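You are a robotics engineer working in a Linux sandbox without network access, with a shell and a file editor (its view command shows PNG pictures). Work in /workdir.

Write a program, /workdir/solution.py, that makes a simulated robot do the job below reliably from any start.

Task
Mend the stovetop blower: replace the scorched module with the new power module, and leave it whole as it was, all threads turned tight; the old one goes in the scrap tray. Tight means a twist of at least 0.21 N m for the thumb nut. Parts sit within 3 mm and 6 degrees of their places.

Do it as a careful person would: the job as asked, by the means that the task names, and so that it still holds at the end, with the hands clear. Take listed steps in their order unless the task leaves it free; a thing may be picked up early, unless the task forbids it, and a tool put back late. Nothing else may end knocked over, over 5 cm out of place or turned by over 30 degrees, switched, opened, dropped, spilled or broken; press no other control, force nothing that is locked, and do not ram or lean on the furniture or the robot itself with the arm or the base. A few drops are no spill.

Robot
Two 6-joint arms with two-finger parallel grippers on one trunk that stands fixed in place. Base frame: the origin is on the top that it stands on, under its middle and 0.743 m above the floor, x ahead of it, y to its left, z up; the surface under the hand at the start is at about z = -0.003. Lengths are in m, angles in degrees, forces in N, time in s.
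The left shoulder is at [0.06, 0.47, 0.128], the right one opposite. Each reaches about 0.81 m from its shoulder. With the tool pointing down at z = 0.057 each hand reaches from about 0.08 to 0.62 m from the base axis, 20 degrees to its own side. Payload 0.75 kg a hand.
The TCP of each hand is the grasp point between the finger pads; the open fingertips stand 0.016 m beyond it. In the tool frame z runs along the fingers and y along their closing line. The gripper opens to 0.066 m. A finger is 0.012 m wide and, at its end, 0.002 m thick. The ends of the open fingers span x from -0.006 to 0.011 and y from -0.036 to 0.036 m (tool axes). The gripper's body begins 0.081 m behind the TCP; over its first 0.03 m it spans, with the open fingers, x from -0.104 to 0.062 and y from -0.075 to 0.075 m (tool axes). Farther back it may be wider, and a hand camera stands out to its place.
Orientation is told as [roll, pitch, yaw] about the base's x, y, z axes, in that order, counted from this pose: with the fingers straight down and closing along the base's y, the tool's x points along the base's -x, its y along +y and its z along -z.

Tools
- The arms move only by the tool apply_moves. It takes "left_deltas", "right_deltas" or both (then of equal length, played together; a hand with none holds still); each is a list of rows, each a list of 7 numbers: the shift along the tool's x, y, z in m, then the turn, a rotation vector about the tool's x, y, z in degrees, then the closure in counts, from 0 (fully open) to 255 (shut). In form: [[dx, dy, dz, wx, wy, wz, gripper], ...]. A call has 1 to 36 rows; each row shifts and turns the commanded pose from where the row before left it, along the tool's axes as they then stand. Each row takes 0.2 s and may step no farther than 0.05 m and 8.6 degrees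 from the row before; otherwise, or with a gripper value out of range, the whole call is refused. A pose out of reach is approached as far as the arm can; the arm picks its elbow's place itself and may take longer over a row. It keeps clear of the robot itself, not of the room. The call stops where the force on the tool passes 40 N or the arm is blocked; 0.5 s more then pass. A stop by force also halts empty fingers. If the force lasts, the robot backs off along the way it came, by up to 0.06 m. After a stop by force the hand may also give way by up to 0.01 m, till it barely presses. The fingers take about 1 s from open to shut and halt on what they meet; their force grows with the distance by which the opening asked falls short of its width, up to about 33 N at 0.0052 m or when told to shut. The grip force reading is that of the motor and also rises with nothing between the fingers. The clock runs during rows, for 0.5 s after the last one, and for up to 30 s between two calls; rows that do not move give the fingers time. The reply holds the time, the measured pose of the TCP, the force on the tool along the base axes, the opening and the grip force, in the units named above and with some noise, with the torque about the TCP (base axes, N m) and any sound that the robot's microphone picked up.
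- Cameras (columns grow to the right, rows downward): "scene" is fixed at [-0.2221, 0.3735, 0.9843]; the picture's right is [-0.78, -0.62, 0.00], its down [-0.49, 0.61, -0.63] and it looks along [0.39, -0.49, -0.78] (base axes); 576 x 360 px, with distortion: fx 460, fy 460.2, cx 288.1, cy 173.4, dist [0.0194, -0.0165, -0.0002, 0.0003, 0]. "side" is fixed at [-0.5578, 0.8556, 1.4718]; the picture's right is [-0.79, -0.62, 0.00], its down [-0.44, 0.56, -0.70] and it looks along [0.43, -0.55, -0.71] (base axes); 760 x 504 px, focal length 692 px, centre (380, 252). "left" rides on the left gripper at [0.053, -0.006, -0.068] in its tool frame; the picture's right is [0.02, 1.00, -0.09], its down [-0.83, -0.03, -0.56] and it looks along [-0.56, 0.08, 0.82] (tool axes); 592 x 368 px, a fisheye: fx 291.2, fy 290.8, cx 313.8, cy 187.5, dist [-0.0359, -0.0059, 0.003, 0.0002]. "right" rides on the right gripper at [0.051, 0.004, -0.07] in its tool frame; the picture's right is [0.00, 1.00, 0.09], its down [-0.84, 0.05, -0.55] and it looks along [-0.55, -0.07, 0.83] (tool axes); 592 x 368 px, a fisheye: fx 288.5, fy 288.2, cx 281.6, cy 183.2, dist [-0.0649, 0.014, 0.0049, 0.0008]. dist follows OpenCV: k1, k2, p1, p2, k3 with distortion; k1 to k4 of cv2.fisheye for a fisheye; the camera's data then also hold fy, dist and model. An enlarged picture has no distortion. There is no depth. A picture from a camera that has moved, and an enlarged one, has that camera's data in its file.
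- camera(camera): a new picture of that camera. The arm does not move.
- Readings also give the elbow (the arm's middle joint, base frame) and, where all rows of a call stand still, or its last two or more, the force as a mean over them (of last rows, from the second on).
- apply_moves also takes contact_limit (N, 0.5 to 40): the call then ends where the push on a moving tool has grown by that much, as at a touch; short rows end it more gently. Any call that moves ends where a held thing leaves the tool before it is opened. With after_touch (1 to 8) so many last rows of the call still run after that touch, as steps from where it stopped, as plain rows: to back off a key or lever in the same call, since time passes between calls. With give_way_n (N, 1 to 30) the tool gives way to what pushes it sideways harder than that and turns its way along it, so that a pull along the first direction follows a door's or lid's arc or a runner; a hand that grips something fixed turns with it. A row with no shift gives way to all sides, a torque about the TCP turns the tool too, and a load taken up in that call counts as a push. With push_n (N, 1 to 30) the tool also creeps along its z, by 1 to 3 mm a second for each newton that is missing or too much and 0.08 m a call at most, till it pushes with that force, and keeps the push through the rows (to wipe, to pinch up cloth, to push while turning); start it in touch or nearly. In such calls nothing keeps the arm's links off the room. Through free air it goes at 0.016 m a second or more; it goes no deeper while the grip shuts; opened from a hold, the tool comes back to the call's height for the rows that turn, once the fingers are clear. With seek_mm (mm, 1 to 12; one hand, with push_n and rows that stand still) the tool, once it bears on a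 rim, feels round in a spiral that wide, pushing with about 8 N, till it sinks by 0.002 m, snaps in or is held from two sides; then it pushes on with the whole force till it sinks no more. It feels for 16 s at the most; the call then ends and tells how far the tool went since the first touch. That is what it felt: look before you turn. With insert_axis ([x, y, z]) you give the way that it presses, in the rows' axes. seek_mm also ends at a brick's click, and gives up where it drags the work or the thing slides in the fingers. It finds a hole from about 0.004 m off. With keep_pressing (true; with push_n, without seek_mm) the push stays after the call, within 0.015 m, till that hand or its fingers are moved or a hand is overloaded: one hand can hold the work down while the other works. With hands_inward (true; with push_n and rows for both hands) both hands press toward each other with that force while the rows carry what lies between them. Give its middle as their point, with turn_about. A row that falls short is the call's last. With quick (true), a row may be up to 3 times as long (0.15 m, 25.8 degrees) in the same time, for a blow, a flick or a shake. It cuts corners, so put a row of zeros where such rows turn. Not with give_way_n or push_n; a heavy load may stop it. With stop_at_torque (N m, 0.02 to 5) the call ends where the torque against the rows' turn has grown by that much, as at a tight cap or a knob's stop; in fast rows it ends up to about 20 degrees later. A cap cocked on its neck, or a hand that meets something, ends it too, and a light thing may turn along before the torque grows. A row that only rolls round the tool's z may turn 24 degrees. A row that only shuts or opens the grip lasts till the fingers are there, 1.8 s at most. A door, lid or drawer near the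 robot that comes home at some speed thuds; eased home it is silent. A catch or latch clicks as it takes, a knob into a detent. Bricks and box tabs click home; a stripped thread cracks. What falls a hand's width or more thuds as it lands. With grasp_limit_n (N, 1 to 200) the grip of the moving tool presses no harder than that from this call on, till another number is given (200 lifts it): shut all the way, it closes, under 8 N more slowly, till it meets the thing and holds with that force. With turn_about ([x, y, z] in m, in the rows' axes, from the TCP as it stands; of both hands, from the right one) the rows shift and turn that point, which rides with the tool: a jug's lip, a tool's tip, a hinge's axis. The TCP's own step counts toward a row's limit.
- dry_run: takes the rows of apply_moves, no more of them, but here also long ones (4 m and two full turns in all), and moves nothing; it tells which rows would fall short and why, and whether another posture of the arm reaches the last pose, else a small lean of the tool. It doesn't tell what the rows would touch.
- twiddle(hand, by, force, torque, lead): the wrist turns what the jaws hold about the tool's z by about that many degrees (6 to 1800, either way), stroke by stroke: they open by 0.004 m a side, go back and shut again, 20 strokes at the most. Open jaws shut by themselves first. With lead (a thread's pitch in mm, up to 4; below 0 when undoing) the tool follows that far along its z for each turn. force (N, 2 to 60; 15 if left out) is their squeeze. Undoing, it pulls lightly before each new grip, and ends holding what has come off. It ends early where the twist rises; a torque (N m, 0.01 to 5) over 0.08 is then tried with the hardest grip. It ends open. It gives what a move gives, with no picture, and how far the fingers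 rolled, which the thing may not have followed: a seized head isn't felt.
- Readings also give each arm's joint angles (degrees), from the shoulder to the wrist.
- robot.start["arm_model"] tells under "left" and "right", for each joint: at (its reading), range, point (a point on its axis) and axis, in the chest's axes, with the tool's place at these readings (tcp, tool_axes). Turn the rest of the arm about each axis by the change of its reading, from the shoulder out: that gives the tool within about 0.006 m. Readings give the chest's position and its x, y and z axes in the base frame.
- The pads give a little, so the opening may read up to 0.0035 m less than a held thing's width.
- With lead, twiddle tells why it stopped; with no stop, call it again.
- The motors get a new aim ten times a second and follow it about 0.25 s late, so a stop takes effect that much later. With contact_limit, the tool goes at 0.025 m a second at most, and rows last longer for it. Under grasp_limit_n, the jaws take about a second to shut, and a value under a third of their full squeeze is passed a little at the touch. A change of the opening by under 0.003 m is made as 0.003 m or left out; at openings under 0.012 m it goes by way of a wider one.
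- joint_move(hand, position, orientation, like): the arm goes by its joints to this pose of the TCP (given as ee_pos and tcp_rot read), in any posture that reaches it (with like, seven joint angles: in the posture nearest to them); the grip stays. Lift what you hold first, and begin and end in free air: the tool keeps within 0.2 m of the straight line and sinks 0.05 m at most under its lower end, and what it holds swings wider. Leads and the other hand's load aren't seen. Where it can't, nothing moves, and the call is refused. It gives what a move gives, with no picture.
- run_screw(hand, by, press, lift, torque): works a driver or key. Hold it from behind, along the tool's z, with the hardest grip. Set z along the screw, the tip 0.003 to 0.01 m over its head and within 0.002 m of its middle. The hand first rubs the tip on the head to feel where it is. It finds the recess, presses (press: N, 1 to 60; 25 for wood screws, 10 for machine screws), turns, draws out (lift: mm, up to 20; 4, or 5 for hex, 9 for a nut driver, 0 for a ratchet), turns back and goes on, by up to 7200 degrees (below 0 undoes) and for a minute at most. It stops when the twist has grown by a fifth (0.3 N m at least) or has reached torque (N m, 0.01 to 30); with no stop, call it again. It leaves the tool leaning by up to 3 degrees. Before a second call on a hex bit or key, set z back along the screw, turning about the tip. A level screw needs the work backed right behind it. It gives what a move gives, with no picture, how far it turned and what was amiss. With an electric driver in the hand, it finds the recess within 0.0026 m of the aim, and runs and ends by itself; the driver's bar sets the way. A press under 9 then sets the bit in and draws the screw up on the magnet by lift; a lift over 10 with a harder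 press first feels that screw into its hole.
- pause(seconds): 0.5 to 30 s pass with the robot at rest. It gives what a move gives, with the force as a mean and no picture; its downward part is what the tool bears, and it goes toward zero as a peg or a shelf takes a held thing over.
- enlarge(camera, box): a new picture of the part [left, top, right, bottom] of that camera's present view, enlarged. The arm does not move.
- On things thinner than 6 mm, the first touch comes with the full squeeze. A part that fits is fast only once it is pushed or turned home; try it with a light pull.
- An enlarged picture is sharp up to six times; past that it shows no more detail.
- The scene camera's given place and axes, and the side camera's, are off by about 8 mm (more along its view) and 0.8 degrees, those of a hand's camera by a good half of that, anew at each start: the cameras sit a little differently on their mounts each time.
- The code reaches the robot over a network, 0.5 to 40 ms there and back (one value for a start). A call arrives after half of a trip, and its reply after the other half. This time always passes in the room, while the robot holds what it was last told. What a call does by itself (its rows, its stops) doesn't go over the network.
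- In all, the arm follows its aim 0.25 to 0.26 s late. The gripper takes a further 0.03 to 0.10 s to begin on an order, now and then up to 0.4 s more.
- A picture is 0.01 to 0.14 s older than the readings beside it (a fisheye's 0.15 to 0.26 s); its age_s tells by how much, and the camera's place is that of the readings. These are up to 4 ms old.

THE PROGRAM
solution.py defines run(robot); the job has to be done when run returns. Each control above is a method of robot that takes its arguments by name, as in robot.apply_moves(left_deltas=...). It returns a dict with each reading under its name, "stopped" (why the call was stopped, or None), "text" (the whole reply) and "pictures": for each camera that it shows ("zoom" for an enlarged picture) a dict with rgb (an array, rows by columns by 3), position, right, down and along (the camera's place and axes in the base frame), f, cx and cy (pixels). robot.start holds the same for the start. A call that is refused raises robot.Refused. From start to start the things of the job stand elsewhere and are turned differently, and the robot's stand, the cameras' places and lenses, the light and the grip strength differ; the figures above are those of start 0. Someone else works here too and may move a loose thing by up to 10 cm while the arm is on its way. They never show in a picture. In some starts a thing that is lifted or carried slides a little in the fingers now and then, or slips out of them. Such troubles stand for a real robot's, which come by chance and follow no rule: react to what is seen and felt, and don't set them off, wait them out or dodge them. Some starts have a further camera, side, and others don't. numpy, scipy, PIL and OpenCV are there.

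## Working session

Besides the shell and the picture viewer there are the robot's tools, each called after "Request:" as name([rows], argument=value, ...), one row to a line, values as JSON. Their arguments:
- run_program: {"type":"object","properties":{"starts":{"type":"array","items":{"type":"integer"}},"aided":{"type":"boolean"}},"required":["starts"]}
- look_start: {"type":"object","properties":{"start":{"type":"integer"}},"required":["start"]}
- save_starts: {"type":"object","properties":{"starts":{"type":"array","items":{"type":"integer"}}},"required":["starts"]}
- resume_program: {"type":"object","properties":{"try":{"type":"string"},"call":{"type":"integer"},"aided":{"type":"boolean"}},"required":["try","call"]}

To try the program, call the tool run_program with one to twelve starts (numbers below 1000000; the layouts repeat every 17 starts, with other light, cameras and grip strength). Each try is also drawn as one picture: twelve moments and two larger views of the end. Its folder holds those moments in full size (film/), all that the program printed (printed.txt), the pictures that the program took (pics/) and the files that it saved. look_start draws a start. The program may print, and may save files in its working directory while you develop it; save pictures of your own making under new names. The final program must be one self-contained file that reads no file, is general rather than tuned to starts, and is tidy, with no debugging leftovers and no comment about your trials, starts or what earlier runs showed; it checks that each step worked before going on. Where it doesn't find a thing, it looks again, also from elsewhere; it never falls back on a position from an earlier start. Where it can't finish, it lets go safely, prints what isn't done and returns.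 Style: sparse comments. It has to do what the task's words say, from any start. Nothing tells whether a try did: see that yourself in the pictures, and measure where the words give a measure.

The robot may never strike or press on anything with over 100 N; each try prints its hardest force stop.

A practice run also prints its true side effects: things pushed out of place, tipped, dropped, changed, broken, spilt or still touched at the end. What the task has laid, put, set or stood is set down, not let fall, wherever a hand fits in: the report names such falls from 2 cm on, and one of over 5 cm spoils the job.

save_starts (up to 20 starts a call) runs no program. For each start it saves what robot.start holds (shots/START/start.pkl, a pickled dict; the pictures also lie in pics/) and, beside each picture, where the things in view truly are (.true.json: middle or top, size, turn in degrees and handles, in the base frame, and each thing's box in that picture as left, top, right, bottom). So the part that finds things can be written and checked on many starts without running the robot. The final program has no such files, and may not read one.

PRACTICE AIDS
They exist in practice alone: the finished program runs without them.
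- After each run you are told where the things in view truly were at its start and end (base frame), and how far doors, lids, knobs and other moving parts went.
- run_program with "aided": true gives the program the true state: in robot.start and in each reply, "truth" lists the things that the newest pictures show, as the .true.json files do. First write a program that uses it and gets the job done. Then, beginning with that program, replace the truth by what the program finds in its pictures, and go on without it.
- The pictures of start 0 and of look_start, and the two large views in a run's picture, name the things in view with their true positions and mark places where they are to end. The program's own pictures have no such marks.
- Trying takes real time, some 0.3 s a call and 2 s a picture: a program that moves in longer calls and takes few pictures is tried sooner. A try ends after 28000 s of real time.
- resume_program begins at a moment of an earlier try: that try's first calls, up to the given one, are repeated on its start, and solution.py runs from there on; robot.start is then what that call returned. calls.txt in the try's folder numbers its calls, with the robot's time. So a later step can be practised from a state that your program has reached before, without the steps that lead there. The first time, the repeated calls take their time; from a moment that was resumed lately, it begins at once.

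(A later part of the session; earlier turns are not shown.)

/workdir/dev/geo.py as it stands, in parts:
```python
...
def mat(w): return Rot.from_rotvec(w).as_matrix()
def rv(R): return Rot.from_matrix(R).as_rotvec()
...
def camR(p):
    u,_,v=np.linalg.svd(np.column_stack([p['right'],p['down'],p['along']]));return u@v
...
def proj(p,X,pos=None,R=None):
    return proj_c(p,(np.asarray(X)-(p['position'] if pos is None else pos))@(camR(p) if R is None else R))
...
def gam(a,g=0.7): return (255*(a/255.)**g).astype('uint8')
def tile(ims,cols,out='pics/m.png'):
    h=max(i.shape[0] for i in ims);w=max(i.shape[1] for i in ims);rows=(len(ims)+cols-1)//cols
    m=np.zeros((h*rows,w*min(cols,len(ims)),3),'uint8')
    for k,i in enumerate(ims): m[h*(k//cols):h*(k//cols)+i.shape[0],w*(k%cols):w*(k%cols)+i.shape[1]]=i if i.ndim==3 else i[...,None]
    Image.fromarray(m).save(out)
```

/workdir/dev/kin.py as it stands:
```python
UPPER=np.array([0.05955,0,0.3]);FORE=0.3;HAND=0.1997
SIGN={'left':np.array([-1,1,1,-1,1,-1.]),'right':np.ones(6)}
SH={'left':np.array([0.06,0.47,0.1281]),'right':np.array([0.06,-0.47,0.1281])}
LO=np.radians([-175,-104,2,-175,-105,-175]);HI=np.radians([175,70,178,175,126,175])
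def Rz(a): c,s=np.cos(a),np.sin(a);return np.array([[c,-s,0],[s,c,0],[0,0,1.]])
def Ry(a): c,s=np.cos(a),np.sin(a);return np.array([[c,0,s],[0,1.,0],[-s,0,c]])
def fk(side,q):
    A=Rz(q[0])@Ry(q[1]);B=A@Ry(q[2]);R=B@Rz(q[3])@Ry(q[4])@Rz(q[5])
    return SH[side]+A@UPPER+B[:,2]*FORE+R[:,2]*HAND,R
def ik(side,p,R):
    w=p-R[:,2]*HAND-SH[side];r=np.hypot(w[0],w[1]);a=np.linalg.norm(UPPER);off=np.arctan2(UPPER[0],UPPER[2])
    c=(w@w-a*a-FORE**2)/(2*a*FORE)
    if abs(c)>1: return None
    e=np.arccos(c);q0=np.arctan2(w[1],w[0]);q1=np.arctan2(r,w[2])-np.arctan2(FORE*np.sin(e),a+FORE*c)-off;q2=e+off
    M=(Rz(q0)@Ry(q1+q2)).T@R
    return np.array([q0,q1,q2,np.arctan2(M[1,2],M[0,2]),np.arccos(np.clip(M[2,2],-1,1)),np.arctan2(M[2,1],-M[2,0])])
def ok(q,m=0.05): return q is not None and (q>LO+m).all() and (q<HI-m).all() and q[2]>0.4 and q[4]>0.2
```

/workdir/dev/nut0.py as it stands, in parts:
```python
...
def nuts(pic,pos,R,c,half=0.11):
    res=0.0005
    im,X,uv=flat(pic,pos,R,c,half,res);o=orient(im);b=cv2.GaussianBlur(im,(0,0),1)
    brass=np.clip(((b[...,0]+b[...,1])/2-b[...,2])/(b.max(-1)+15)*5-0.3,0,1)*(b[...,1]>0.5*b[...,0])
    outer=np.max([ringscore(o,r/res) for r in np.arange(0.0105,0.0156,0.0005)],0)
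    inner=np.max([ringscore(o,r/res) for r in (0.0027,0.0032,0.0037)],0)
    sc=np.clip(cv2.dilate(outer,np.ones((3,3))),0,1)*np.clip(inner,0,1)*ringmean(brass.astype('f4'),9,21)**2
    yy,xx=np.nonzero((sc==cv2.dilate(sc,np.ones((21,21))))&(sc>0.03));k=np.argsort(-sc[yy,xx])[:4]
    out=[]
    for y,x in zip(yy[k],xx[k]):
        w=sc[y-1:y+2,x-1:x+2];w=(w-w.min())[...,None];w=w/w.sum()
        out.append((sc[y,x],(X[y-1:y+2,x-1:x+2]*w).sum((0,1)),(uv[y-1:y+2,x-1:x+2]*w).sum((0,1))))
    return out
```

View /workdir/pics/m.png

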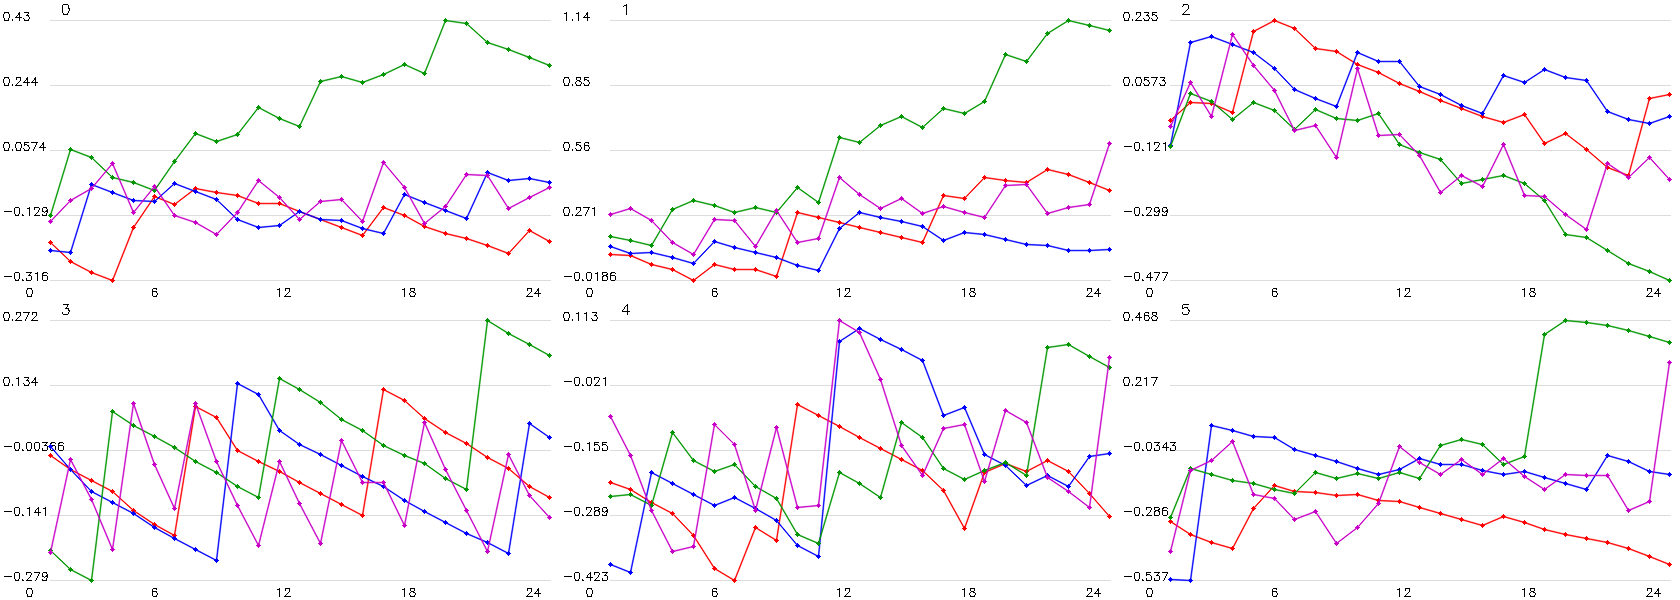

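```bash
cd /workdir
cat > dev/exp.py <<'E'
import numpy as np, pickle, cv2, os, sys
sys.path.insert(0,'/workdir/dev')
from geo import *
from scipy.optimize import least_squares
exec(open('/workdir/dev/kin.py').read());exec(open('/workdir/dev/nut0.py').read())
DOWN=np.diag([-1.,1.,-1.])
def rot_of(rpy): return Rot.from_euler('xyz',rpy,degrees=True).as_matrix()@DOWN
def rpy_of(R): return Rot.from_matrix(R@DOWN).as_euler('xyz',degrees=True)
SIG=np.r_[[0.012]*3,np.radians([0.3,0.3]),np.radians([2.5,1,1,1.5,1.5,3]),[0.005]*3,np.radians([0.4]*3)]
class Arm:
    def __init__(s,robot,side,ck=None):
        s.robot=robot;s.side=side;s.x=np.zeros(17);s.grip=0;s.log=[];s.pics=[];s.n=0
        s.lag=np.radians([[-.1,0,0,-.1,-.25,-.1],[.1,1.5,.7,.1,.25,.1]])
        s.take(robot.start,0);s.cp,s.cR=fk(side,s.q)
        if ck: s.__dict__.update(pickle.load(open(ck,'rb')))
    def save(s,name=None):
        pickle.dump({k:getattr(s,k) for k in('x','grip','cp','cR','lag','n')},open(f'ck{s.n}.pkl','wb'));print('checkpoint',s.n)
        pickle.dump(s.log,open('log.pkl','wb'));pickle.dump(s.pics,open('pics.pkl','wb'))
    def take(s,r,c=1):
        s.r=r;k=s.side;s.n+=c
        s.q=ik(k,np.array(r[k+'_ee_pos']),rot_of(r[k+'_tcp_rot']));s.F=np.array(r[k+'_force']);s.gap=r[k+'_finger_gap'];return r
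    def true(s,q=None,x=None):
        x=s.x if x is None else x;p,R=fk(s.side,(s.q if q is None else q)+x[5:11]);B=mat([x[3],x[4],0])
        return SH[s.side]+x[:3]+B@(p-SH[s.side]),B@R
    def inv(s,p,R):
        x=s.x;B=mat([x[3],x[4],0]);q=ik(s.side,SH[s.side]+B.T@(np.array(p)-SH[s.side]-x[:3]),B.T@R)
        return None if q is None else q-x[5:11]
    def jm(s,q):
        p,R=fk(s.side,q);l=np.degrees(q*SIGN[s.side]);p=p.round(4);o=rpy_of(R).round(1)
        s.take(s.robot.joint_move(hand=s.side,position=p.tolist(),orientation=o.tolist(),like=[l[0],l[1],0,*l[2:]]));s.cp=p;s.cR=rot_of(o)
    def row(s,q):
        p,R=fk(s.side,q);d=(s.cR.T@(p-s.cp)).round(4);w=np.degrees(rv(s.cR.T@R)).round(1)
        s.cp=s.cp+s.cR@d;s.cR=s.cR@mat(np.radians(w));return [*map(float,d),*map(float,w),s.grip]
    def play(s,rows,**kw):
        for i in range(0,len(rows),36):
            q=s.q;r=s.take(s.robot.apply_moves(**{s.side+'_deltas':rows[i:i+36]},**kw))
            s.log.append((q,s.q,ik(s.side,s.cp,s.cR),s.F));s.note(r)
            if r['stopped']:break
        return r
    def note(s,r):
        ex=[l for l in r['text'].split('\n') if not l.startswith(('clock','left_','right_','chest','left joints','right joints'))]
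        if ex or r['stopped']: print('   !',s.n,r['stopped'],ex)
    def go(s,p,R=None,step=0.02,**kw):
        p0,R0=s.true();R=R0 if R is None else R;p=np.array(p);w=rv(R0.T@R);n=int(max(2,np.ceil(np.linalg.norm(p-p0)/step),np.ceil(np.linalg.norm(w)/0.1)))
        rows=[];last=s.q;c=ik(s.side,s.cp,s.cR)
        for t in np.arange(1,n+1)/n:
            q=s.inv(p0+t*(p-p0),R0@mat(w*t));mv=abs(q-last)>0.002
            c=np.where(mv,q-np.where(q>last,s.lag[0],s.lag[1]),c);last=np.where(mv,q,last);rows.append(s.row(c))
        q0=s.q;r=s.play(rows+[s.row(c)],**kw)
        if not r['stopped']:
            for k,m in enumerate((q-q0>0.002,q-q0<-0.002)): s.lag[k]+=0.5*m*np.clip(s.q-c-s.lag[k],-0.01,0.01)
        return r
    def settle(s,p,R,tol=0.0006,n=6,step=0.02):
        for i in range(n):
            s.go(p,R,step);e=s.true()[0]-p
            if np.linalg.norm(e*[1,1,0.5])<tol:break
        print('settle',s.n,i+1,(e*1000).round(1),np.degrees(rv(s.true()[1]@R.T)).round(1),'F',s.F)
    def jaws(s,gap,force=200):
        s.grip=int(np.clip(round(255*(1-gap/0.066)),0,255));s.play([[0]*6+[s.grip]]*3,grasp_limit_n=force);print('jaws',s.grip,s.gap,s.r[s.side+'_gripper_force'])
    def snap(s,box=(150,30,440,250),tag='',cam=None):
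        r=s.robot.enlarge(camera=cam or s.side,box=list(box));s.n+=1;p=dict(r['pictures']['zoom']);p['q']=s.q;p['tag']=tag;p['x']=s.x.copy();p['gap']=s.gap;p['truth']=r.get('truth');p['cam']=cam or s.side
        if not cam:
            tp,R=fk(s.side,s.q);p['pc']=R.T@(p['position']-tp);p['Rc']=R.T@camR(p);p['pose']=s.cam(p)
        s.pics.append(p);return p
    def far(s,X,r=0.12,cam='scene'):
        p=pickle.load(open(f'/workdir/shots/{START}/start.pkl','rb'))['pictures'][cam];u=proj(p,X);k=r*p['f']/np.linalg.norm(X-p['position']);h,w=p['rgb'].shape[:2]
        q=s.snap([int(max(0,u[0]-k)),int(max(0,u[1]-k)),int(min(w,u[0]+k)),int(min(h,u[1]+k))],cam=cam)
        print([(t['name'],t['centre'],t['yaw'],t['tilt']) for t in q['truth'] if t['name'] not in('scrap','scrap tray','leaflet')])
    def cam(s,pic,x=None):
        x=s.x if x is None else x;p,R=s.true(pic['q'],x);return p+R@(pic['pc']+x[11:14]),R@mat(x[14:17])@pic['Rc']
START=int(os.getcwd().split('start')[-1].split('_')[0]) if 'start' in os.getcwd() else 0
E
cat > solution.py <<'E'
exec(open('/workdir/dev/exp.py').read())
def run(robot):
    a=Arm(robot,'left');N=np.array([[0.2662,0.1677,0.1652],[0.2293,0.0669,0.1646]]);c=N.mean(0);obs=[]
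    for roll,pitch,yaw,d in [(0,10,-100,0.2),(0,10,-150,0.18),(0,5,-195,0.18),(0,0,-195,0.25),(20,0,-180,0.2),(0,-15,-120,0.18),(-25,10,-110,0.2),(25,10,-110,0.2),(0,25,-110,0.18),(0,15,-50,0.19),(0,25,0,0.2),(0,25,60,0.2),(0,35,80,0.2)]:
        R=rot_of([roll,pitch,yaw]);p=c-R@(np.array([0.053,0,-0.068])+d*np.array([-0.42,0,0.907]));q=a.inv(p,R)
        if not ok(q): print('skip',yaw);continue
        a.jm(q);a.take(robot.pause(seconds=0.5));pic=a.snap()
        f=nuts(pic,*a.cam(pic),c,0.1)
        for i in (0,1):
            g=[t for t in f if np.linalg.norm(t[1]-N[i])<0.025 and t[0]>0.25]
            if g: obs.append((pic,i,g[0][2]))
        res=lambda x:np.concatenate([(proj(pic,N[i],*a.cam(pic,x))-uv)/0.7 for pic,i,uv in obs]+[x/SIG])
        o=least_squares(res,a.x,x_scale=SIG,loss='soft_l1');a.x=o.x
    print(o.fun[:-17].round(1));sd=np.sqrt(np.diag(np.linalg.inv(o.jac.T@o.jac)));U=np.r_[[1000]*3,[57.3]*8,[1000]*3,[57.3]*3]
    print((a.x*U).round(2),(sd*U).round(2),sep='\n');a.save()
    R=rot_of([0,0,-110]);a.jm(a.inv(N[0]+[0,0,0.12],R));a.jaws(0.05)
    a.settle(N[0]+[0,0,0.04],R);a.snap();a.settle(N[0]+[0,0,0.005],R);a.snap((220,110,370,260));a.far(N[0],0.07);a.save()
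    a.note(a.take(robot.twiddle(hand='left',by=-720,lead=-1.5)));print(a.r['clock'],a.gap,a.true()[0]-N[0],rpy_of(a.true()[1]));a.snap((220,110,370,260));a.far(N[0],0.07);a.save()
E
sed -i 's/&(sc>0.03));/\&(sc>0.03)\&(np.pad(np.ones(np.array(sc.shape)-4),2)>0));/' dev/nut0.py
```

```text
(no output)
```

Request:
run_program(starts=[3], aided=true)

```text
start 3: the program ran to its end; ended at 118 s after 55 calls; force stops 0; side effects: sf motor is still touched; picture: runs/010_start3/film.png
truly, at the start (base frame, m): blower foot middle [0.248, 0.117, 0.078], turned -110.0 degrees; power module middle [0.112, 0.013, 0.0], turned 177.0 degrees; copper plate middle [0.248, 0.117, 0.095], turned -110.0 degrees; heat sink middle [0.248, 0.117, 0.119], turned -110.0 degrees; motor bracket middle [0.235, 0.122, 0.161], turned -110.0 degrees; propeller middle [0.205, 0.133, 0.167], turned -110.0 degrees; thumb nut middle [0.266, 0.168, 0.157], turned 0.0 degrees; thumb nut middle [0.229, 0.067, 0.156], turned -110.0 degrees; scorched module middle [0.248, 0.117, 0.084], turned -110.0 degrees; scrap top [0.051, -0.173, -0.002], turned -88.0 degrees; leaflet middle [0.466, 0.385, 0.132], turned -84.0 degrees
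truly, at the end (base frame, m): blower foot middle [0.244, 0.118, 0.078], turned -102.0 degrees; power module middle [0.112, 0.013, 0.0], turned 177.0 degrees; copper plate middle [0.244, 0.118, 0.095], turned -102.0 degrees; heat sink middle [0.244, 0.118, 0.119], turned -102.0 degrees; motor bracket middle [0.23, 0.12, 0.161], turned -101.0 degrees; propeller middle [0.199, 0.126, 0.166], turned -101.0 degrees; thumb nut middle [0.255, 0.171, 0.158], turned -76.0 degrees; thumb nut middle [0.233, 0.065, 0.156], turned -102.0 degrees; scorched module middle [0.244, 0.118, 0.084], turned -102.0 degrees; scrap top [0.051, -0.173, -0.002], turned -88.0 degrees; leaflet middle [0.466, 0.385, 0.132], turned -84.0 degrees; scrap tray middle [0.051, -0.173, 0.006], turned -88.0 degrees
skip -110
[ 0.3  0.  -0.4  0.1  0.1 -0.3 -0.6  0.2  1.4  3.3  0.8  0.3 -0.1 -0.1  0.4  0.1 -0.5 -0.3 -0.1 -0.3 -0.1  0.   0.3 -0.1  0.5 -0.8 -0.6 -0.1  0.7 -0.5 -0.2 -0.2 -1.2 -1.  -0.1  0.7 -0.2  0.7 -0.6
  0.6  0.   0.2  0.8 -1.6 -0.5  0.3]
[ 1.68 -0.34  0.74  0.03 -0.01 -0.67  0.18 -0.05  1.4   0.    2.09  2.66 -5.86 -5.64  0.03  0.02  0.05]
[4.03 2.08 3.62 0.27 0.29 0.66 0.53 0.14 0.09 0.15 0.76 0.53 0.68 0.56 0.23 0.16 0.4 ]
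checkpoint 36
jaws 62 0.05 0.0
settle 43 5 [-0.3  0.3 -0.3] [0.1 0.  0.1] F [ 0.   0.6 -6.2]
settle 50 6 [ 1.1  0.5 -0.7] [ 0.1 -0.1  0.1] F [ 9.9 -9.7  4.3]
[('blower foot', [0.246, 0.118, 0.078], -109.0, 0), ('power module', [0.112, 0.013, 0.0], 177.0, 0), ('copper plate', [0.246, 0.118, 0.095], -109.0, 0), ('heat sink', [0.246, 0.118, 0.12], -109.0, 0), ('motor bracket', [0.232, 0.123, 0.161], -108.0, 91), ('propeller', [0.202, 0.133, 0.166], -108.0, 91), ('thumb nut', [0.264, 0.169, 0.157], 1.0, 0), ('thumb nut', [0.229, 0.068, 0.157], -109.0, 0), ('scorched module', [0.246, 0.118, 0.084], -109.0, 0)]
checkpoint 52
   ! 53 None ['fingers rolled: -261.0', 'strokes: 4']
118.3 0.0651 [-0.00457682 -0.00356883  0.00402818] [  1.22141053  -0.12707985 117.07748534]
[('blower foot', [0.244, 0.118, 0.078], -102.0, 0), ('power module', [0.112, 0.013, 0.0], 177.0, 0), ('copper plate', [0.244, 0.118, 0.095], -102.0, 0), ('heat sink', [0.244, 0.118, 0.119], -102.0, 0), ('motor bracket', [0.23, 0.12, 0.161], -101.0, 90), ('propeller', [0.199, 0.126, 0.166], -101.0, 90), ('thumb nut', [0.255, 0.171, 0.158], -76.0, 0), ('thumb nut', [0.233, 0.065, 0.156], -102.0, 0), ('scorched module', [0.244, 0.118, 0.084], -102.0, 0)]
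checkpoint 55
```

```bash
cd /workdir; cat > dev/last.py <<'E'
from geo import *
import sys,glob
run=sorted(glob.glob('runs/'+sys.argv[1]+'*'))[-1]
P=pickle.load(open(run+'/pics.pkl','rb'))
P=eval('P['+sys.argv[2]+']') if ':' in sys.argv[2] else [P[int(i)] for i in sys.argv[2].split(',')]
k=float(sys.argv[4]) if len(sys.argv)>4 else 1
tile([cv2.resize(gam(p['rgb'])[::-1,::-1] if 'pc' in p else gam(p['rgb']),None,fx=k,fy=k,interpolation=cv2.INTER_AREA) for p in P],int(sys.argv[3]) if len(sys.argv)>3 else 3)
E
python3 dev/last.py 010 -5:
```

```text
(no output)
```

View /workdir/pics/m.png

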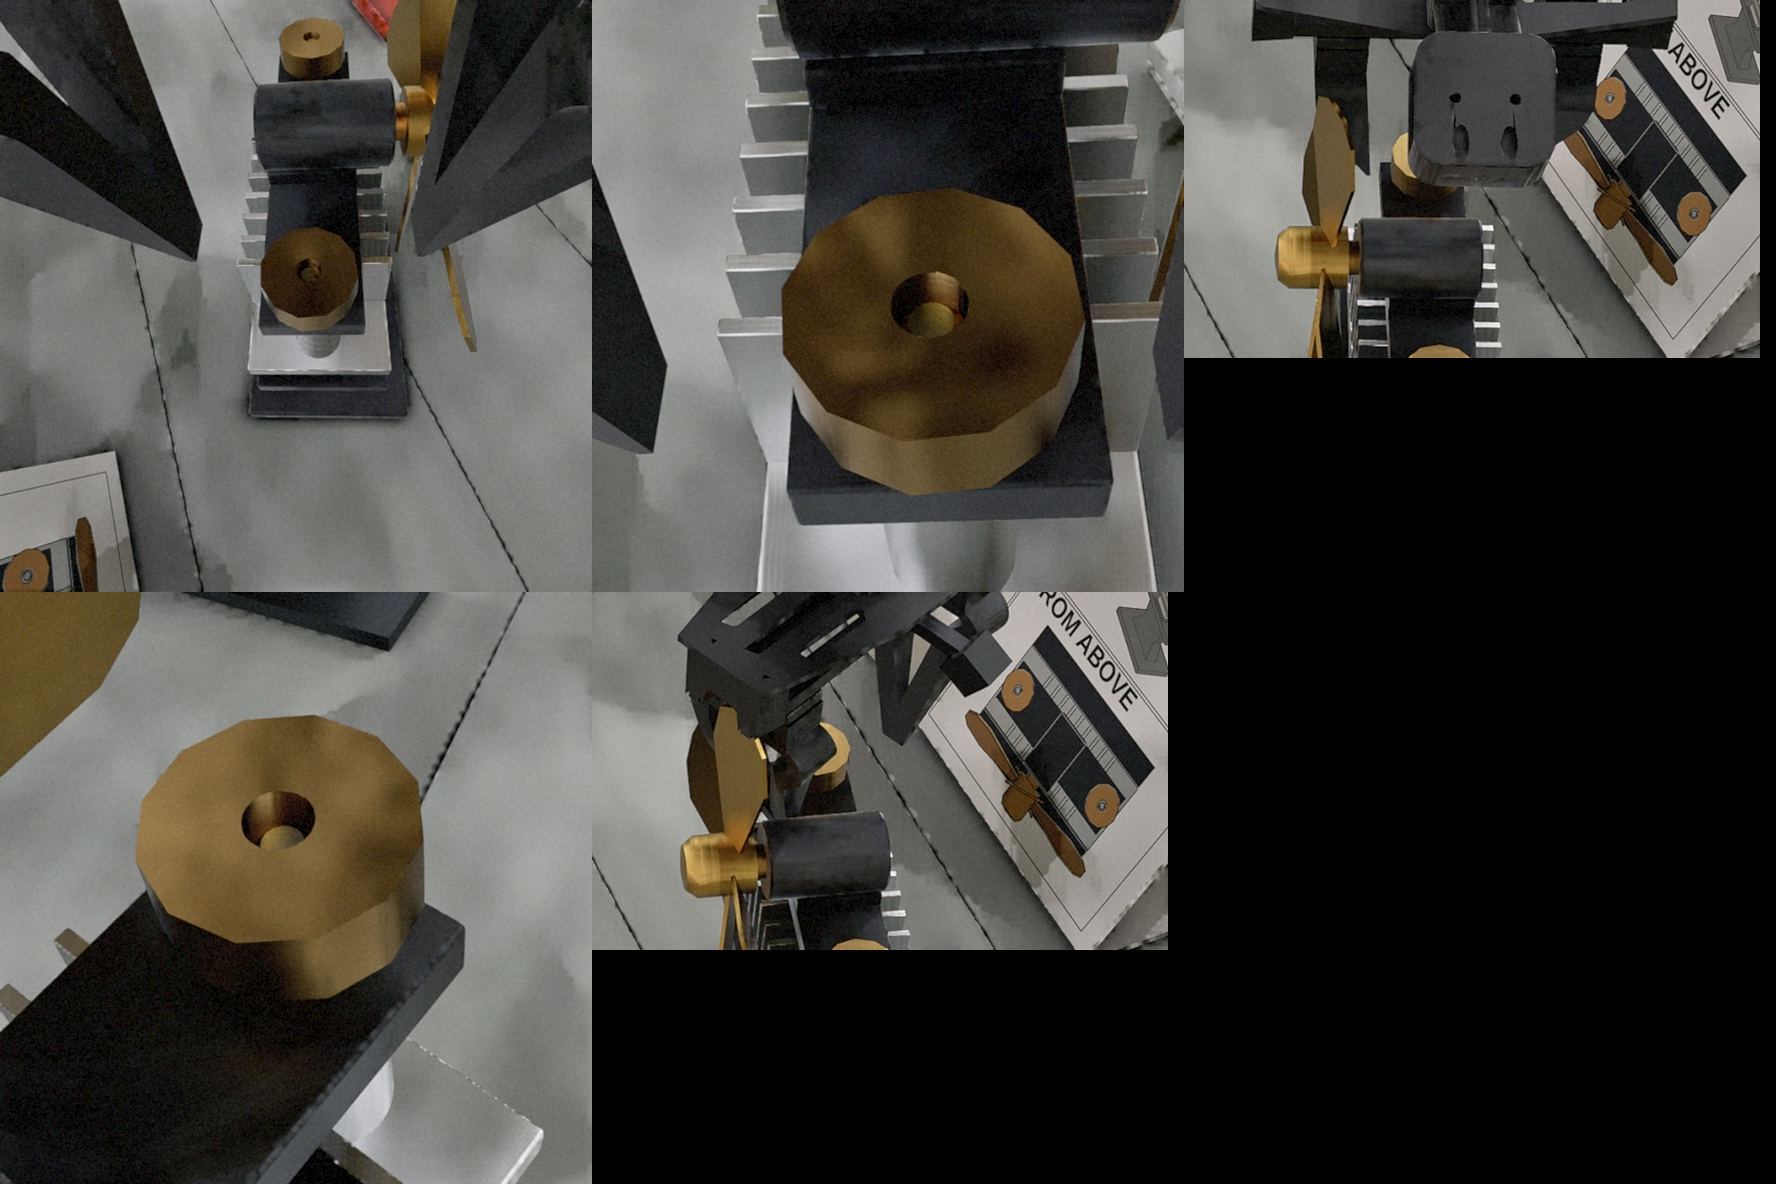

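```bash
cd /workdir
python3 -c "
import pickle
print([t for t in pickle.load(open('runs/010_start3/pics.pkl','rb'))[-1]['truth'] if t['name']=='propeller'])"
cat > solution.py <<'E'
exec(open('/workdir/dev/exp.py').read())
def run(robot):
    a=Arm(robot,'right');c=robot.start['pictures']['scene']['position'];p=np.array([0.2,-0.1,0.3])
    v=p-c;v/=np.linalg.norm(v);z=np.cross(v,[0,0,1]);z/=-np.linalg.norm(z);z=mat(v*np.radians(45))@z
    if z[2]<0: z=mat(-v*np.radians(90))@z
    z=np.cross(v,[0,0,1]);z/=-np.linalg.norm(z);p=np.array([0.17,-0.15,0.3]);print(z)
    for ang in (0,45,90,135):
        x=mat(z*np.radians(ang))@v;R=np.column_stack([x,np.cross(z,x),z]);q=a.inv(p,R);print(np.degrees(q))
        a.jm(q);a.settle(p,R,n=3);a.far(p-0.06*z,0.1)
    a.save()
E
cat > dev/t.py <<'E'
from geo import *
exec(open('dev/kin.py').read())
P=pickle.load(open('runs/011_start3/pics.pkl','rb'));ims=[]
for pic in P:
    p,R=fk('right',pic['q']);v=p-pic['position'];z=R[:,2];h=np.cross(z,v);h/=np.linalg.norm(h);print(R.T@h,z@v/np.linalg.norm(v))
    a,b=np.meshgrid(np.arange(-130,130,1/3.3),np.arange(-135,35,1/3.3));uv=proj(pic,p+1e-3*(a[...,None]*h+b[...,None]*z)).astype('f4')
    im=cv2.remap(gam(pic['rgb'],0.5),uv[...,0],uv[...,1],cv2.INTER_CUBIC)
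    for t in range(-120,130,20):
        u=int((t+130)*3.3);cv2.line(im,(u,0),(u,900),(0,255,0) if t else (255,0,0));cv2.putText(im,str(t),(u,12),0,0.45,(255,255,0));u=int((t+135)*3.3);cv2.line(im,(0,u),(900,u),(0,255,0) if t else (255,0,0));cv2.putText(im,str(t),(0,u),0,0.45,(255,255,0))
    ims.append(im)
tile(ims,2)
E
```

```text
[{'name': 'propeller', 'centre': [0.199, 0.126, 0.166], 'size': [0.15, 0.15, 0.027], 'yaw': -101.0, 'tilt': 90, 'foot_top_z': [0.087, 0.246]}]
```

Request:
run_program(starts=[3], aided=true)

```text
start 3: the program ran to its end; ended at 17 s after 17 calls; force stops 0; side effects: none; picture: runs/011_start3/film.png
truly, at the start (base frame, m): blower foot middle [0.248, 0.117, 0.078], turned -110.0 degrees; power module middle [0.112, 0.013, 0.0], turned 177.0 degrees; copper plate middle [0.248, 0.117, 0.095], turned -110.0 degrees; heat sink middle [0.248, 0.117, 0.119], turned -110.0 degrees; motor bracket middle [0.235, 0.122, 0.161], turned -110.0 degrees; propeller middle [0.205, 0.133, 0.167], turned -110.0 degrees; thumb nut middle [0.266, 0.168, 0.157], turned 0.0 degrees; thumb nut middle [0.229, 0.067, 0.156], turned -110.0 degrees; scorched module middle [0.248, 0.117, 0.084], turned -110.0 degrees; scrap top [0.051, -0.173, -0.002], turned -88.0 degrees; leaflet middle [0.466, 0.385, 0.132], turned -84.0 degrees
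truly, at the end (base frame, m): blower foot middle [0.248, 0.117, 0.078], turned -110.0 degrees; power module middle [0.112, 0.013, 0.0], turned 177.0 degrees; copper plate middle [0.248, 0.117, 0.095], turned -110.0 degrees; heat sink middle [0.248, 0.117, 0.119], turned -110.0 degrees; motor bracket middle [0.235, 0.122, 0.161], turned -110.0 degrees; propeller middle [0.205, 0.133, 0.167], turned -110.0 degrees; thumb nut middle [0.266, 0.168, 0.157], turned 0.0 degrees; thumb nut middle [0.229, 0.067, 0.156], turned -110.0 degrees; scorched module middle [0.248, 0.117, 0.084], turned -110.0 degrees; scrap top [0.051, -0.173, -0.002], turned -88.0 degrees; leaflet middle [0.466, 0.385, 0.132], turned -84.0 degrees; scrap tray middle [0.051, -0.173, 0.006], turned -88.0 degrees
[-0.82226986  0.56909777 -0.        ]
[  36.96282009    2.1495541   112.61251284   82.09074688  106.61099891 -151.92793798]
settle 4 3 [-0.3  1.  -1.6] [-0.3  0.2  0.2] F [-3.  -2.8 -0.5]
[('blower foot', [0.248, 0.117, 0.078], -110.0, 0), ('power module', [0.112, 0.013, 0.0], 177.0, 0), ('copper plate', [0.248, 0.117, 0.095], -110.0, 0), ('heat sink', [0.248, 0.117, 0.119], -110.0, 0), ('motor bracket', [0.235, 0.122, 0.161], -110.0, 90), ('propeller', [0.205, 0.133, 0.167], -110.0, 90), ('thumb nut', [0.266, 0.168, 0.157], 0.0, 0), ('thumb nut', [0.229, 0.067, 0.156], -110.0, 0), ('scorched module', [0.248, 0.117, 0.084], -110.0, 0)]
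[  36.96282009    2.1495541   112.61251284   82.09074688  106.61099891 -106.92793798]
settle 9 3 [-0.3  0.5 -0.4] [-0. -0. -0.] F [ 4.9  5.8 -1.6]
[('blower foot', [0.248, 0.117, 0.078], -110.0, 0), ('power module', [0.112, 0.013, 0.0], 177.0, 0), ('copper plate', [0.248, 0.117, 0.095], -110.0, 0), ('heat sink', [0.248, 0.117, 0.119], -110.0, 0), ('motor bracket', [0.235, 0.122, 0.161], -110.0, 90), ('propeller', [0.205, 0.133, 0.167], -110.0, 90), ('thumb nut', [0.266, 0.168, 0.157], 0.0, 0), ('thumb nut', [0.229, 0.067, 0.156], -110.0, 0), ('scorched module', [0.248, 0.117, 0.084], -110.0, 0)]
[ 36.96282009   2.1495541  112.61251284  82.09074688 106.61099891 -61.92793798]
settle 12 1 [-0.3  0.3 -0.7] [-0.1  0.2  0.1] F [ 6.1  4.6 -1.9]
[('blower foot', [0.248, 0.117, 0.078], -110.0, 0), ('power module', [0.112, 0.013, 0.0], 177.0, 0), ('copper plate', [0.248, 0.117, 0.095], -110.0, 0), ('heat sink', [0.248, 0.117, 0.119], -110.0, 0), ('motor bracket', [0.235, 0.122, 0.161], -110.0, 90), ('propeller', [0.205, 0.133, 0.167], -110.0, 90), ('thumb nut', [0.266, 0.168, 0.157], 0.0, 0), ('thumb nut', [0.229, 0.067, 0.156], -110.0, 0), ('scorched module', [0.248, 0.117, 0.084], -110.0, 0)]
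[ 36.96282009   2.1495541  112.61251284  82.09074688 106.61099891 -16.92793798]
settle 16 2 [-0.1  0.2  0.5] [-0.   0.1 -0. ] F [ 6.9  4.4 -1.3]
[('blower foot', [0.248, 0.117, 0.078], -110.0, 0), ('power module', [0.112, 0.013, 0.0], 177.0, 0), ('copper plate', [0.248, 0.117, 0.095], -110.0, 0), ('heat sink', [0.248, 0.117, 0.119], -110.0, 0), ('motor bracket', [0.235, 0.122, 0.161], -110.0, 90), ('propeller', [0.205, 0.133, 0.167], -110.0, 90), ('thumb nut', [0.266, 0.168, 0.157], 0.0, 0), ('thumb nut', [0.229, 0.067, 0.156], -110.0, 0), ('scorched module', [0.248, 0.117, 0.084], -110.0, 0)]
checkpoint 17
```

```bash
cd /workdir; python3 dev/t.py
```

```text
[-0.04652901  0.99891694  0.        ] -0.005030560369494669
[ 0.66981787  0.74252544 -0.        ] -0.0027921755178934153
[0.99883491 0.0482579  0.        ] -0.00626226400606774
[ 0.74107006 -0.67142771 -0.        ] -0.0051073722506297286
```

View /workdir/pics/m.png

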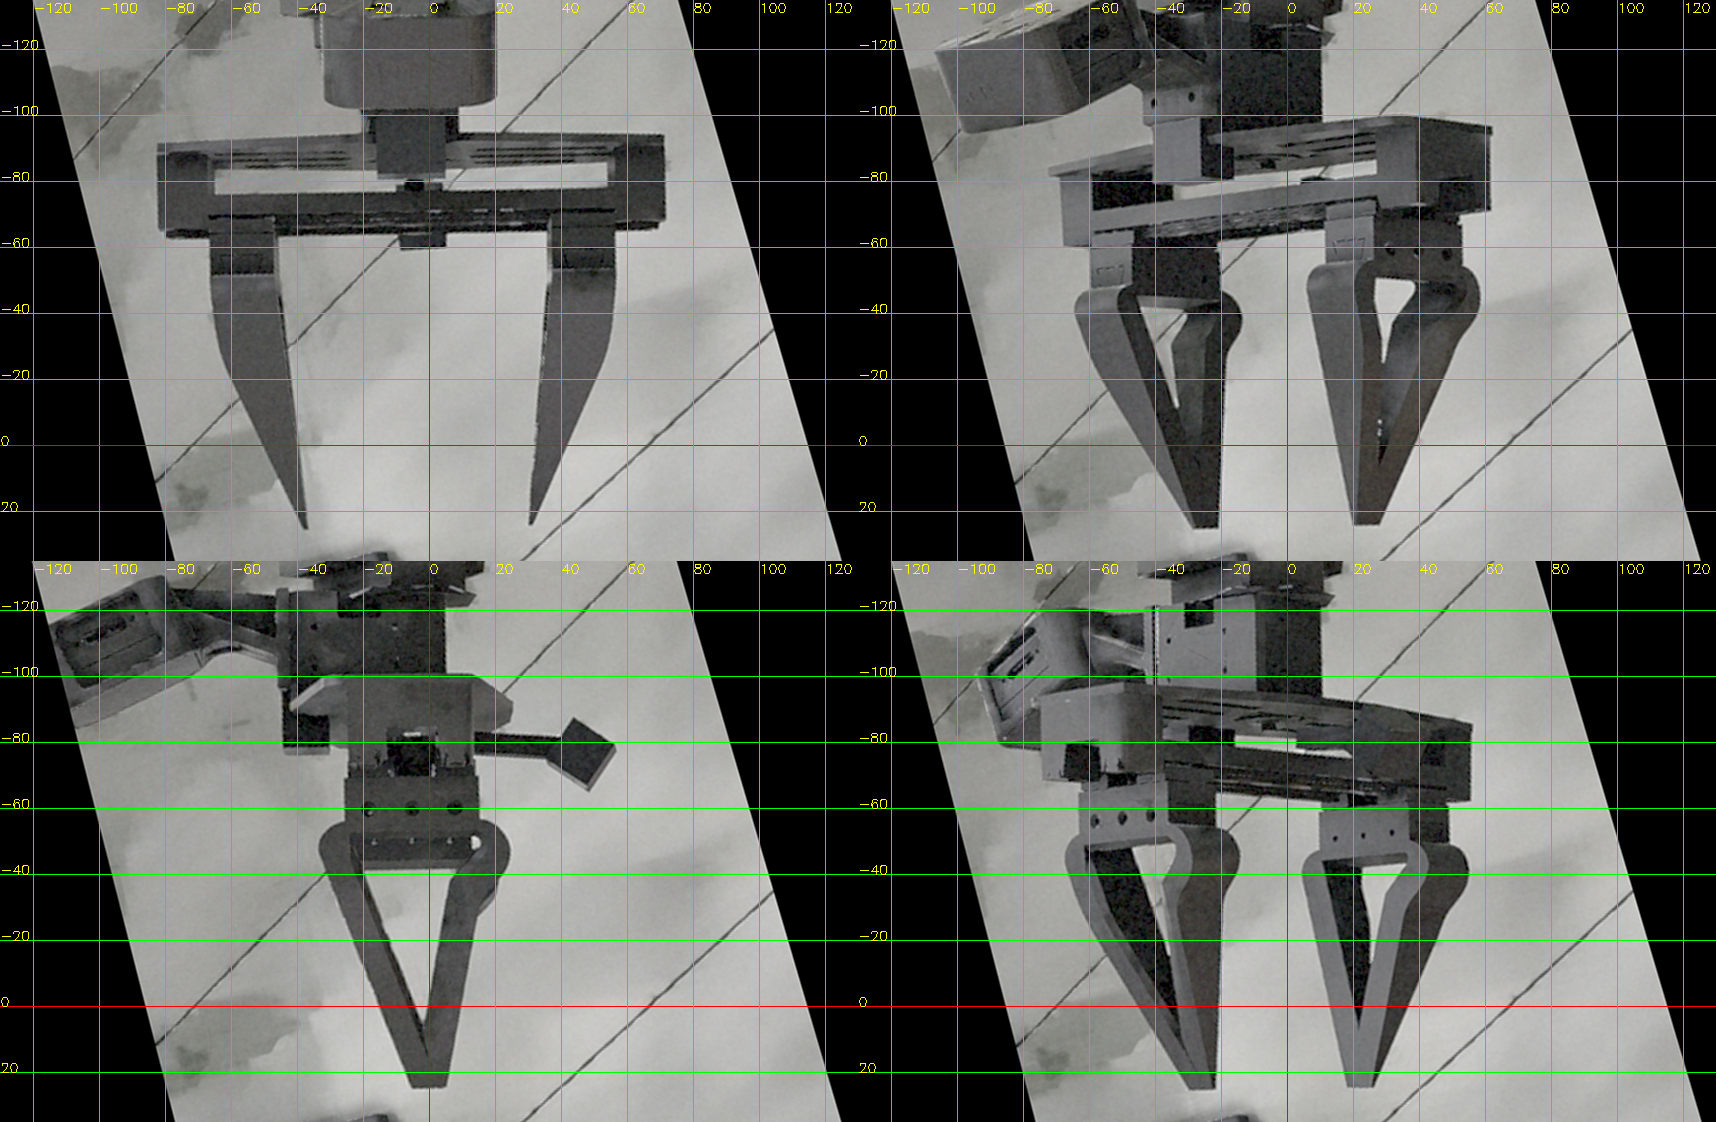

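```bash
cd /workdir
cat > dev/t.py <<'E'
exec(open('/workdir/dev/exp.py').read())
class Fake: start=pickle.load(open('shots/3/start.pkl','rb'))
a=Arm(Fake,'left','runs/010_start3/ck36.pkl')
P=pickle.load(open('runs/010_start3/pics.pkl','rb'));P5=pickle.load(open('runs/005_start3/pics.pkl','rb'))
def conv(p):
    c=p['pic'];c['q']=ik('left',p['p'],p['R']);tp,R=fk('left',c['q']);c['pc']=R.T@(c['position']-tp);c['Rc']=R.T@camR(c);return c
s=1.072;c=np.array([0.24775,0.1173,0.1646-0.159*s]);Rb=rz(-110.1)
def view(pic,o,u,v,ur,vr,k=5):
    A,B=np.meshgrid(np.arange(*ur,1/k),np.arange(vr[1],vr[0],-1/k));X=(np.array(o)+A[...,None]*u+B[...,None]*v)*1e-3*s@Rb.T+c
    uv=proj(pic,X,*a.cam(pic)).astype('f4');im=cv2.remap(gam(pic['rgb'],0.6),uv[...,0],uv[...,1],cv2.INTER_CUBIC);g=im.copy()
    for t in range(-200,300,10):
        x=int((t-ur[0])*k);y=int((vr[1]-t)*k);cv2.line(g,(x,0),(x,2000),(0,255,0));cv2.line(g,(0,y),(2000,y),(0,255,0))
    im=cv2.addWeighted(im,0.7,g,0.3,0)
    for t in range(-200,300,10):
        x=int((t-ur[0])*k);y=int((vr[1]-t)*k);cv2.putText(im,str(t),(x,12),0,0.4,(255,255,0));cv2.putText(im,str(t),(0,y),0,0.4,(255,255,0))
    return im
ex,ey,ez=np.eye(3)
tile([view(conv(P5[17]),[0,-38,0],ex,ez,(-80,80),(80,180)),view(P[7],[0,0,161],ex,ey,(-80,80),(-65,35)),view(conv(P5[13]),[-60,0,0],-ey,ez,(-80,80),(65,175)),view(P[2],[0,-38,0],ex,ez,(-80,80),(135,245))],2)
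E
python3 dev/t.py
```

```text
(no output)
```

View /workdir/pics/m.png

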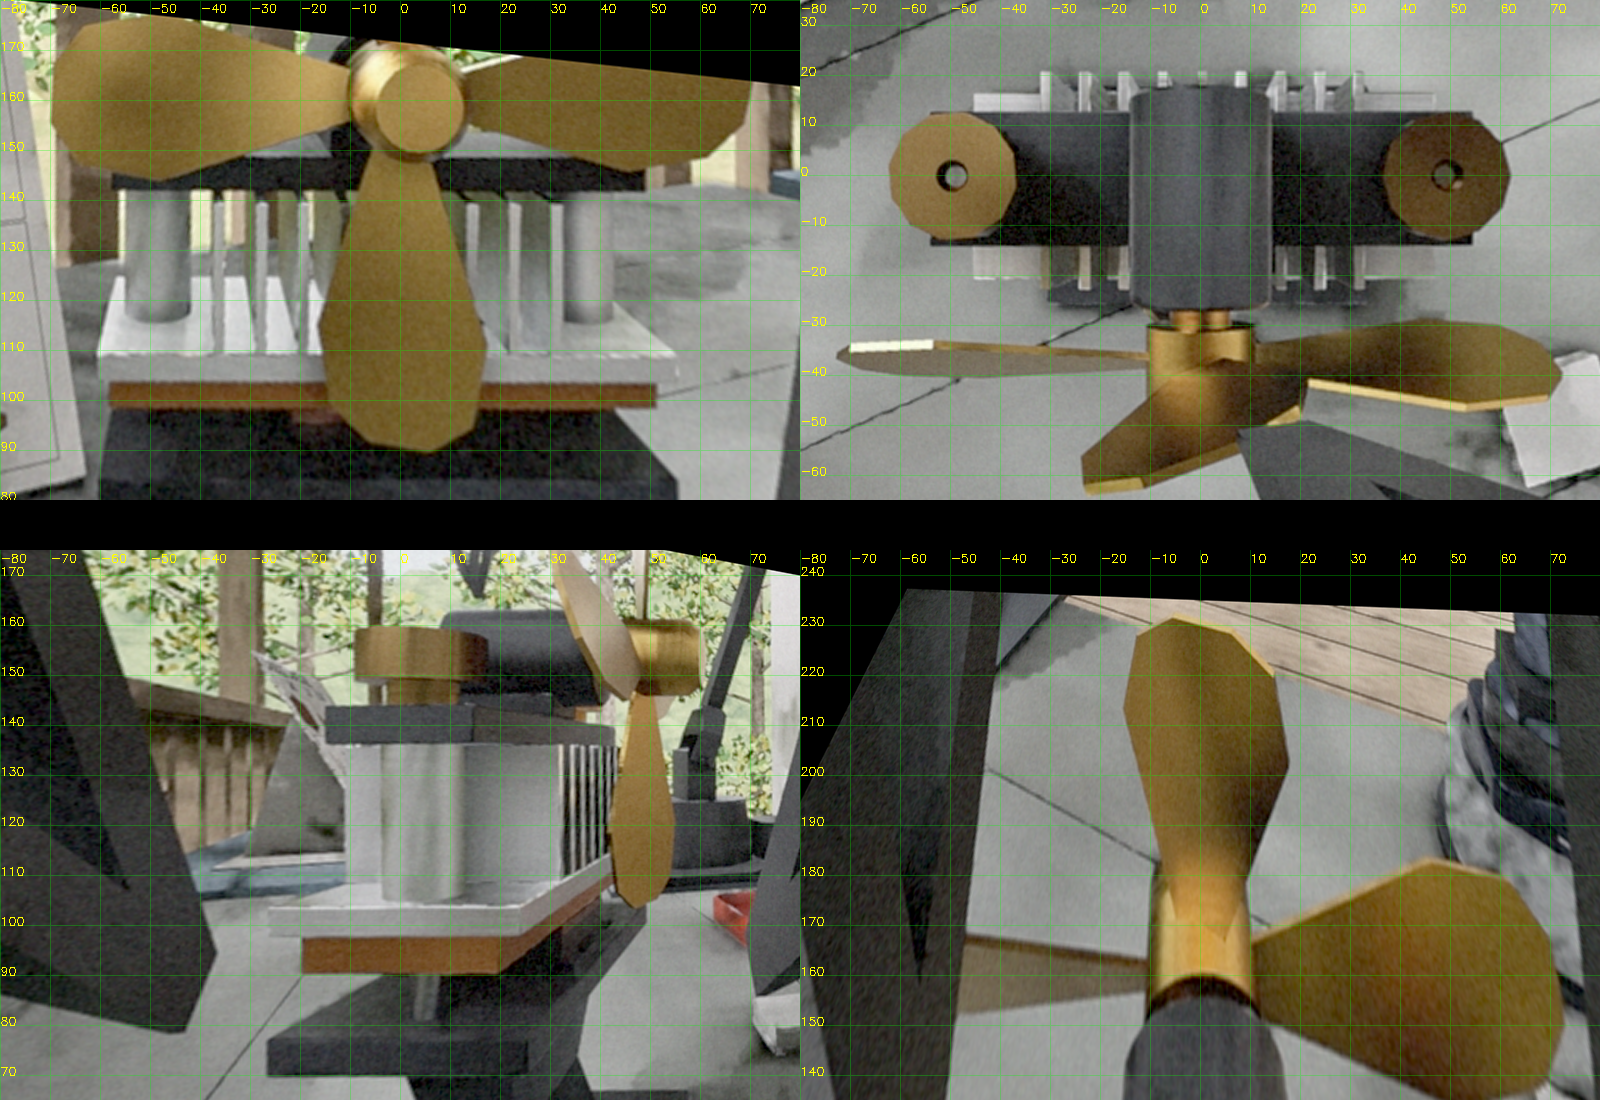

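```bash
cd /workdir
cat > solution.py <<'E'
exec(open('/workdir/dev/exp.py').read())
def run(robot):
    a=Arm(robot,'left','/workdir/runs/010_start3/ck36.pkl');N=np.array([[0.2662,0.1677,0.1652],[0.2293,0.0669,0.1646]])
    R=rot_of([0,0,-200]);a.jm(a.inv(N[0]+[0,0,0.12],R));a.jaws(0.035)
    a.settle(N[0]+[0,0,0.04],R);a.snap();a.settle(N[0]+[0,0,0.007],R);a.snap((220,110,370,260));a.far(N[0],0.07);a.save()
    op=a.grip
    for i in range(9):
        a.jaws(0)
        a.play([[0,0,0,0,0,-20,255]]*4);print('M',a.r['left_moment'],a.F,a.gap,((a.true()[0]-N[0])*1000).round(1))
        a.grip=op;a.play([[0]*6+[op]]+[[0,0,0,0,0,20,op]]*4)
        if i in(0,1,4,8):a.far(N[0],0.07)
    a.snap((220,110,370,260));a.save()
E
python3 - <<'E'
s=open('/workdir/dev/exp.py').read()
s=s.replace("""print([(t['name'],t['centre'],t['yaw'],t['tilt']) for t in q['truth'] if t['name'] not in('scrap','scrap tray','leaflet')])""","""print(' | '.join(f"{t['name'][:4]} {' '.join(str(round(v*1000)) for v in t['centre'])} y{t['yaw']:.0f} t{t['tilt']}"+(f" h{t['foot_top_z'][1]-t['foot_top_z'][0]:.3f}" if t['name']=='propeller' else '') for t in q['truth'] if t['name'] not in('scrap','scrap tray','leaflet')))""")
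open('/workdir/dev/exp.py','w').write(s)
E
```

```text
(no output)
```

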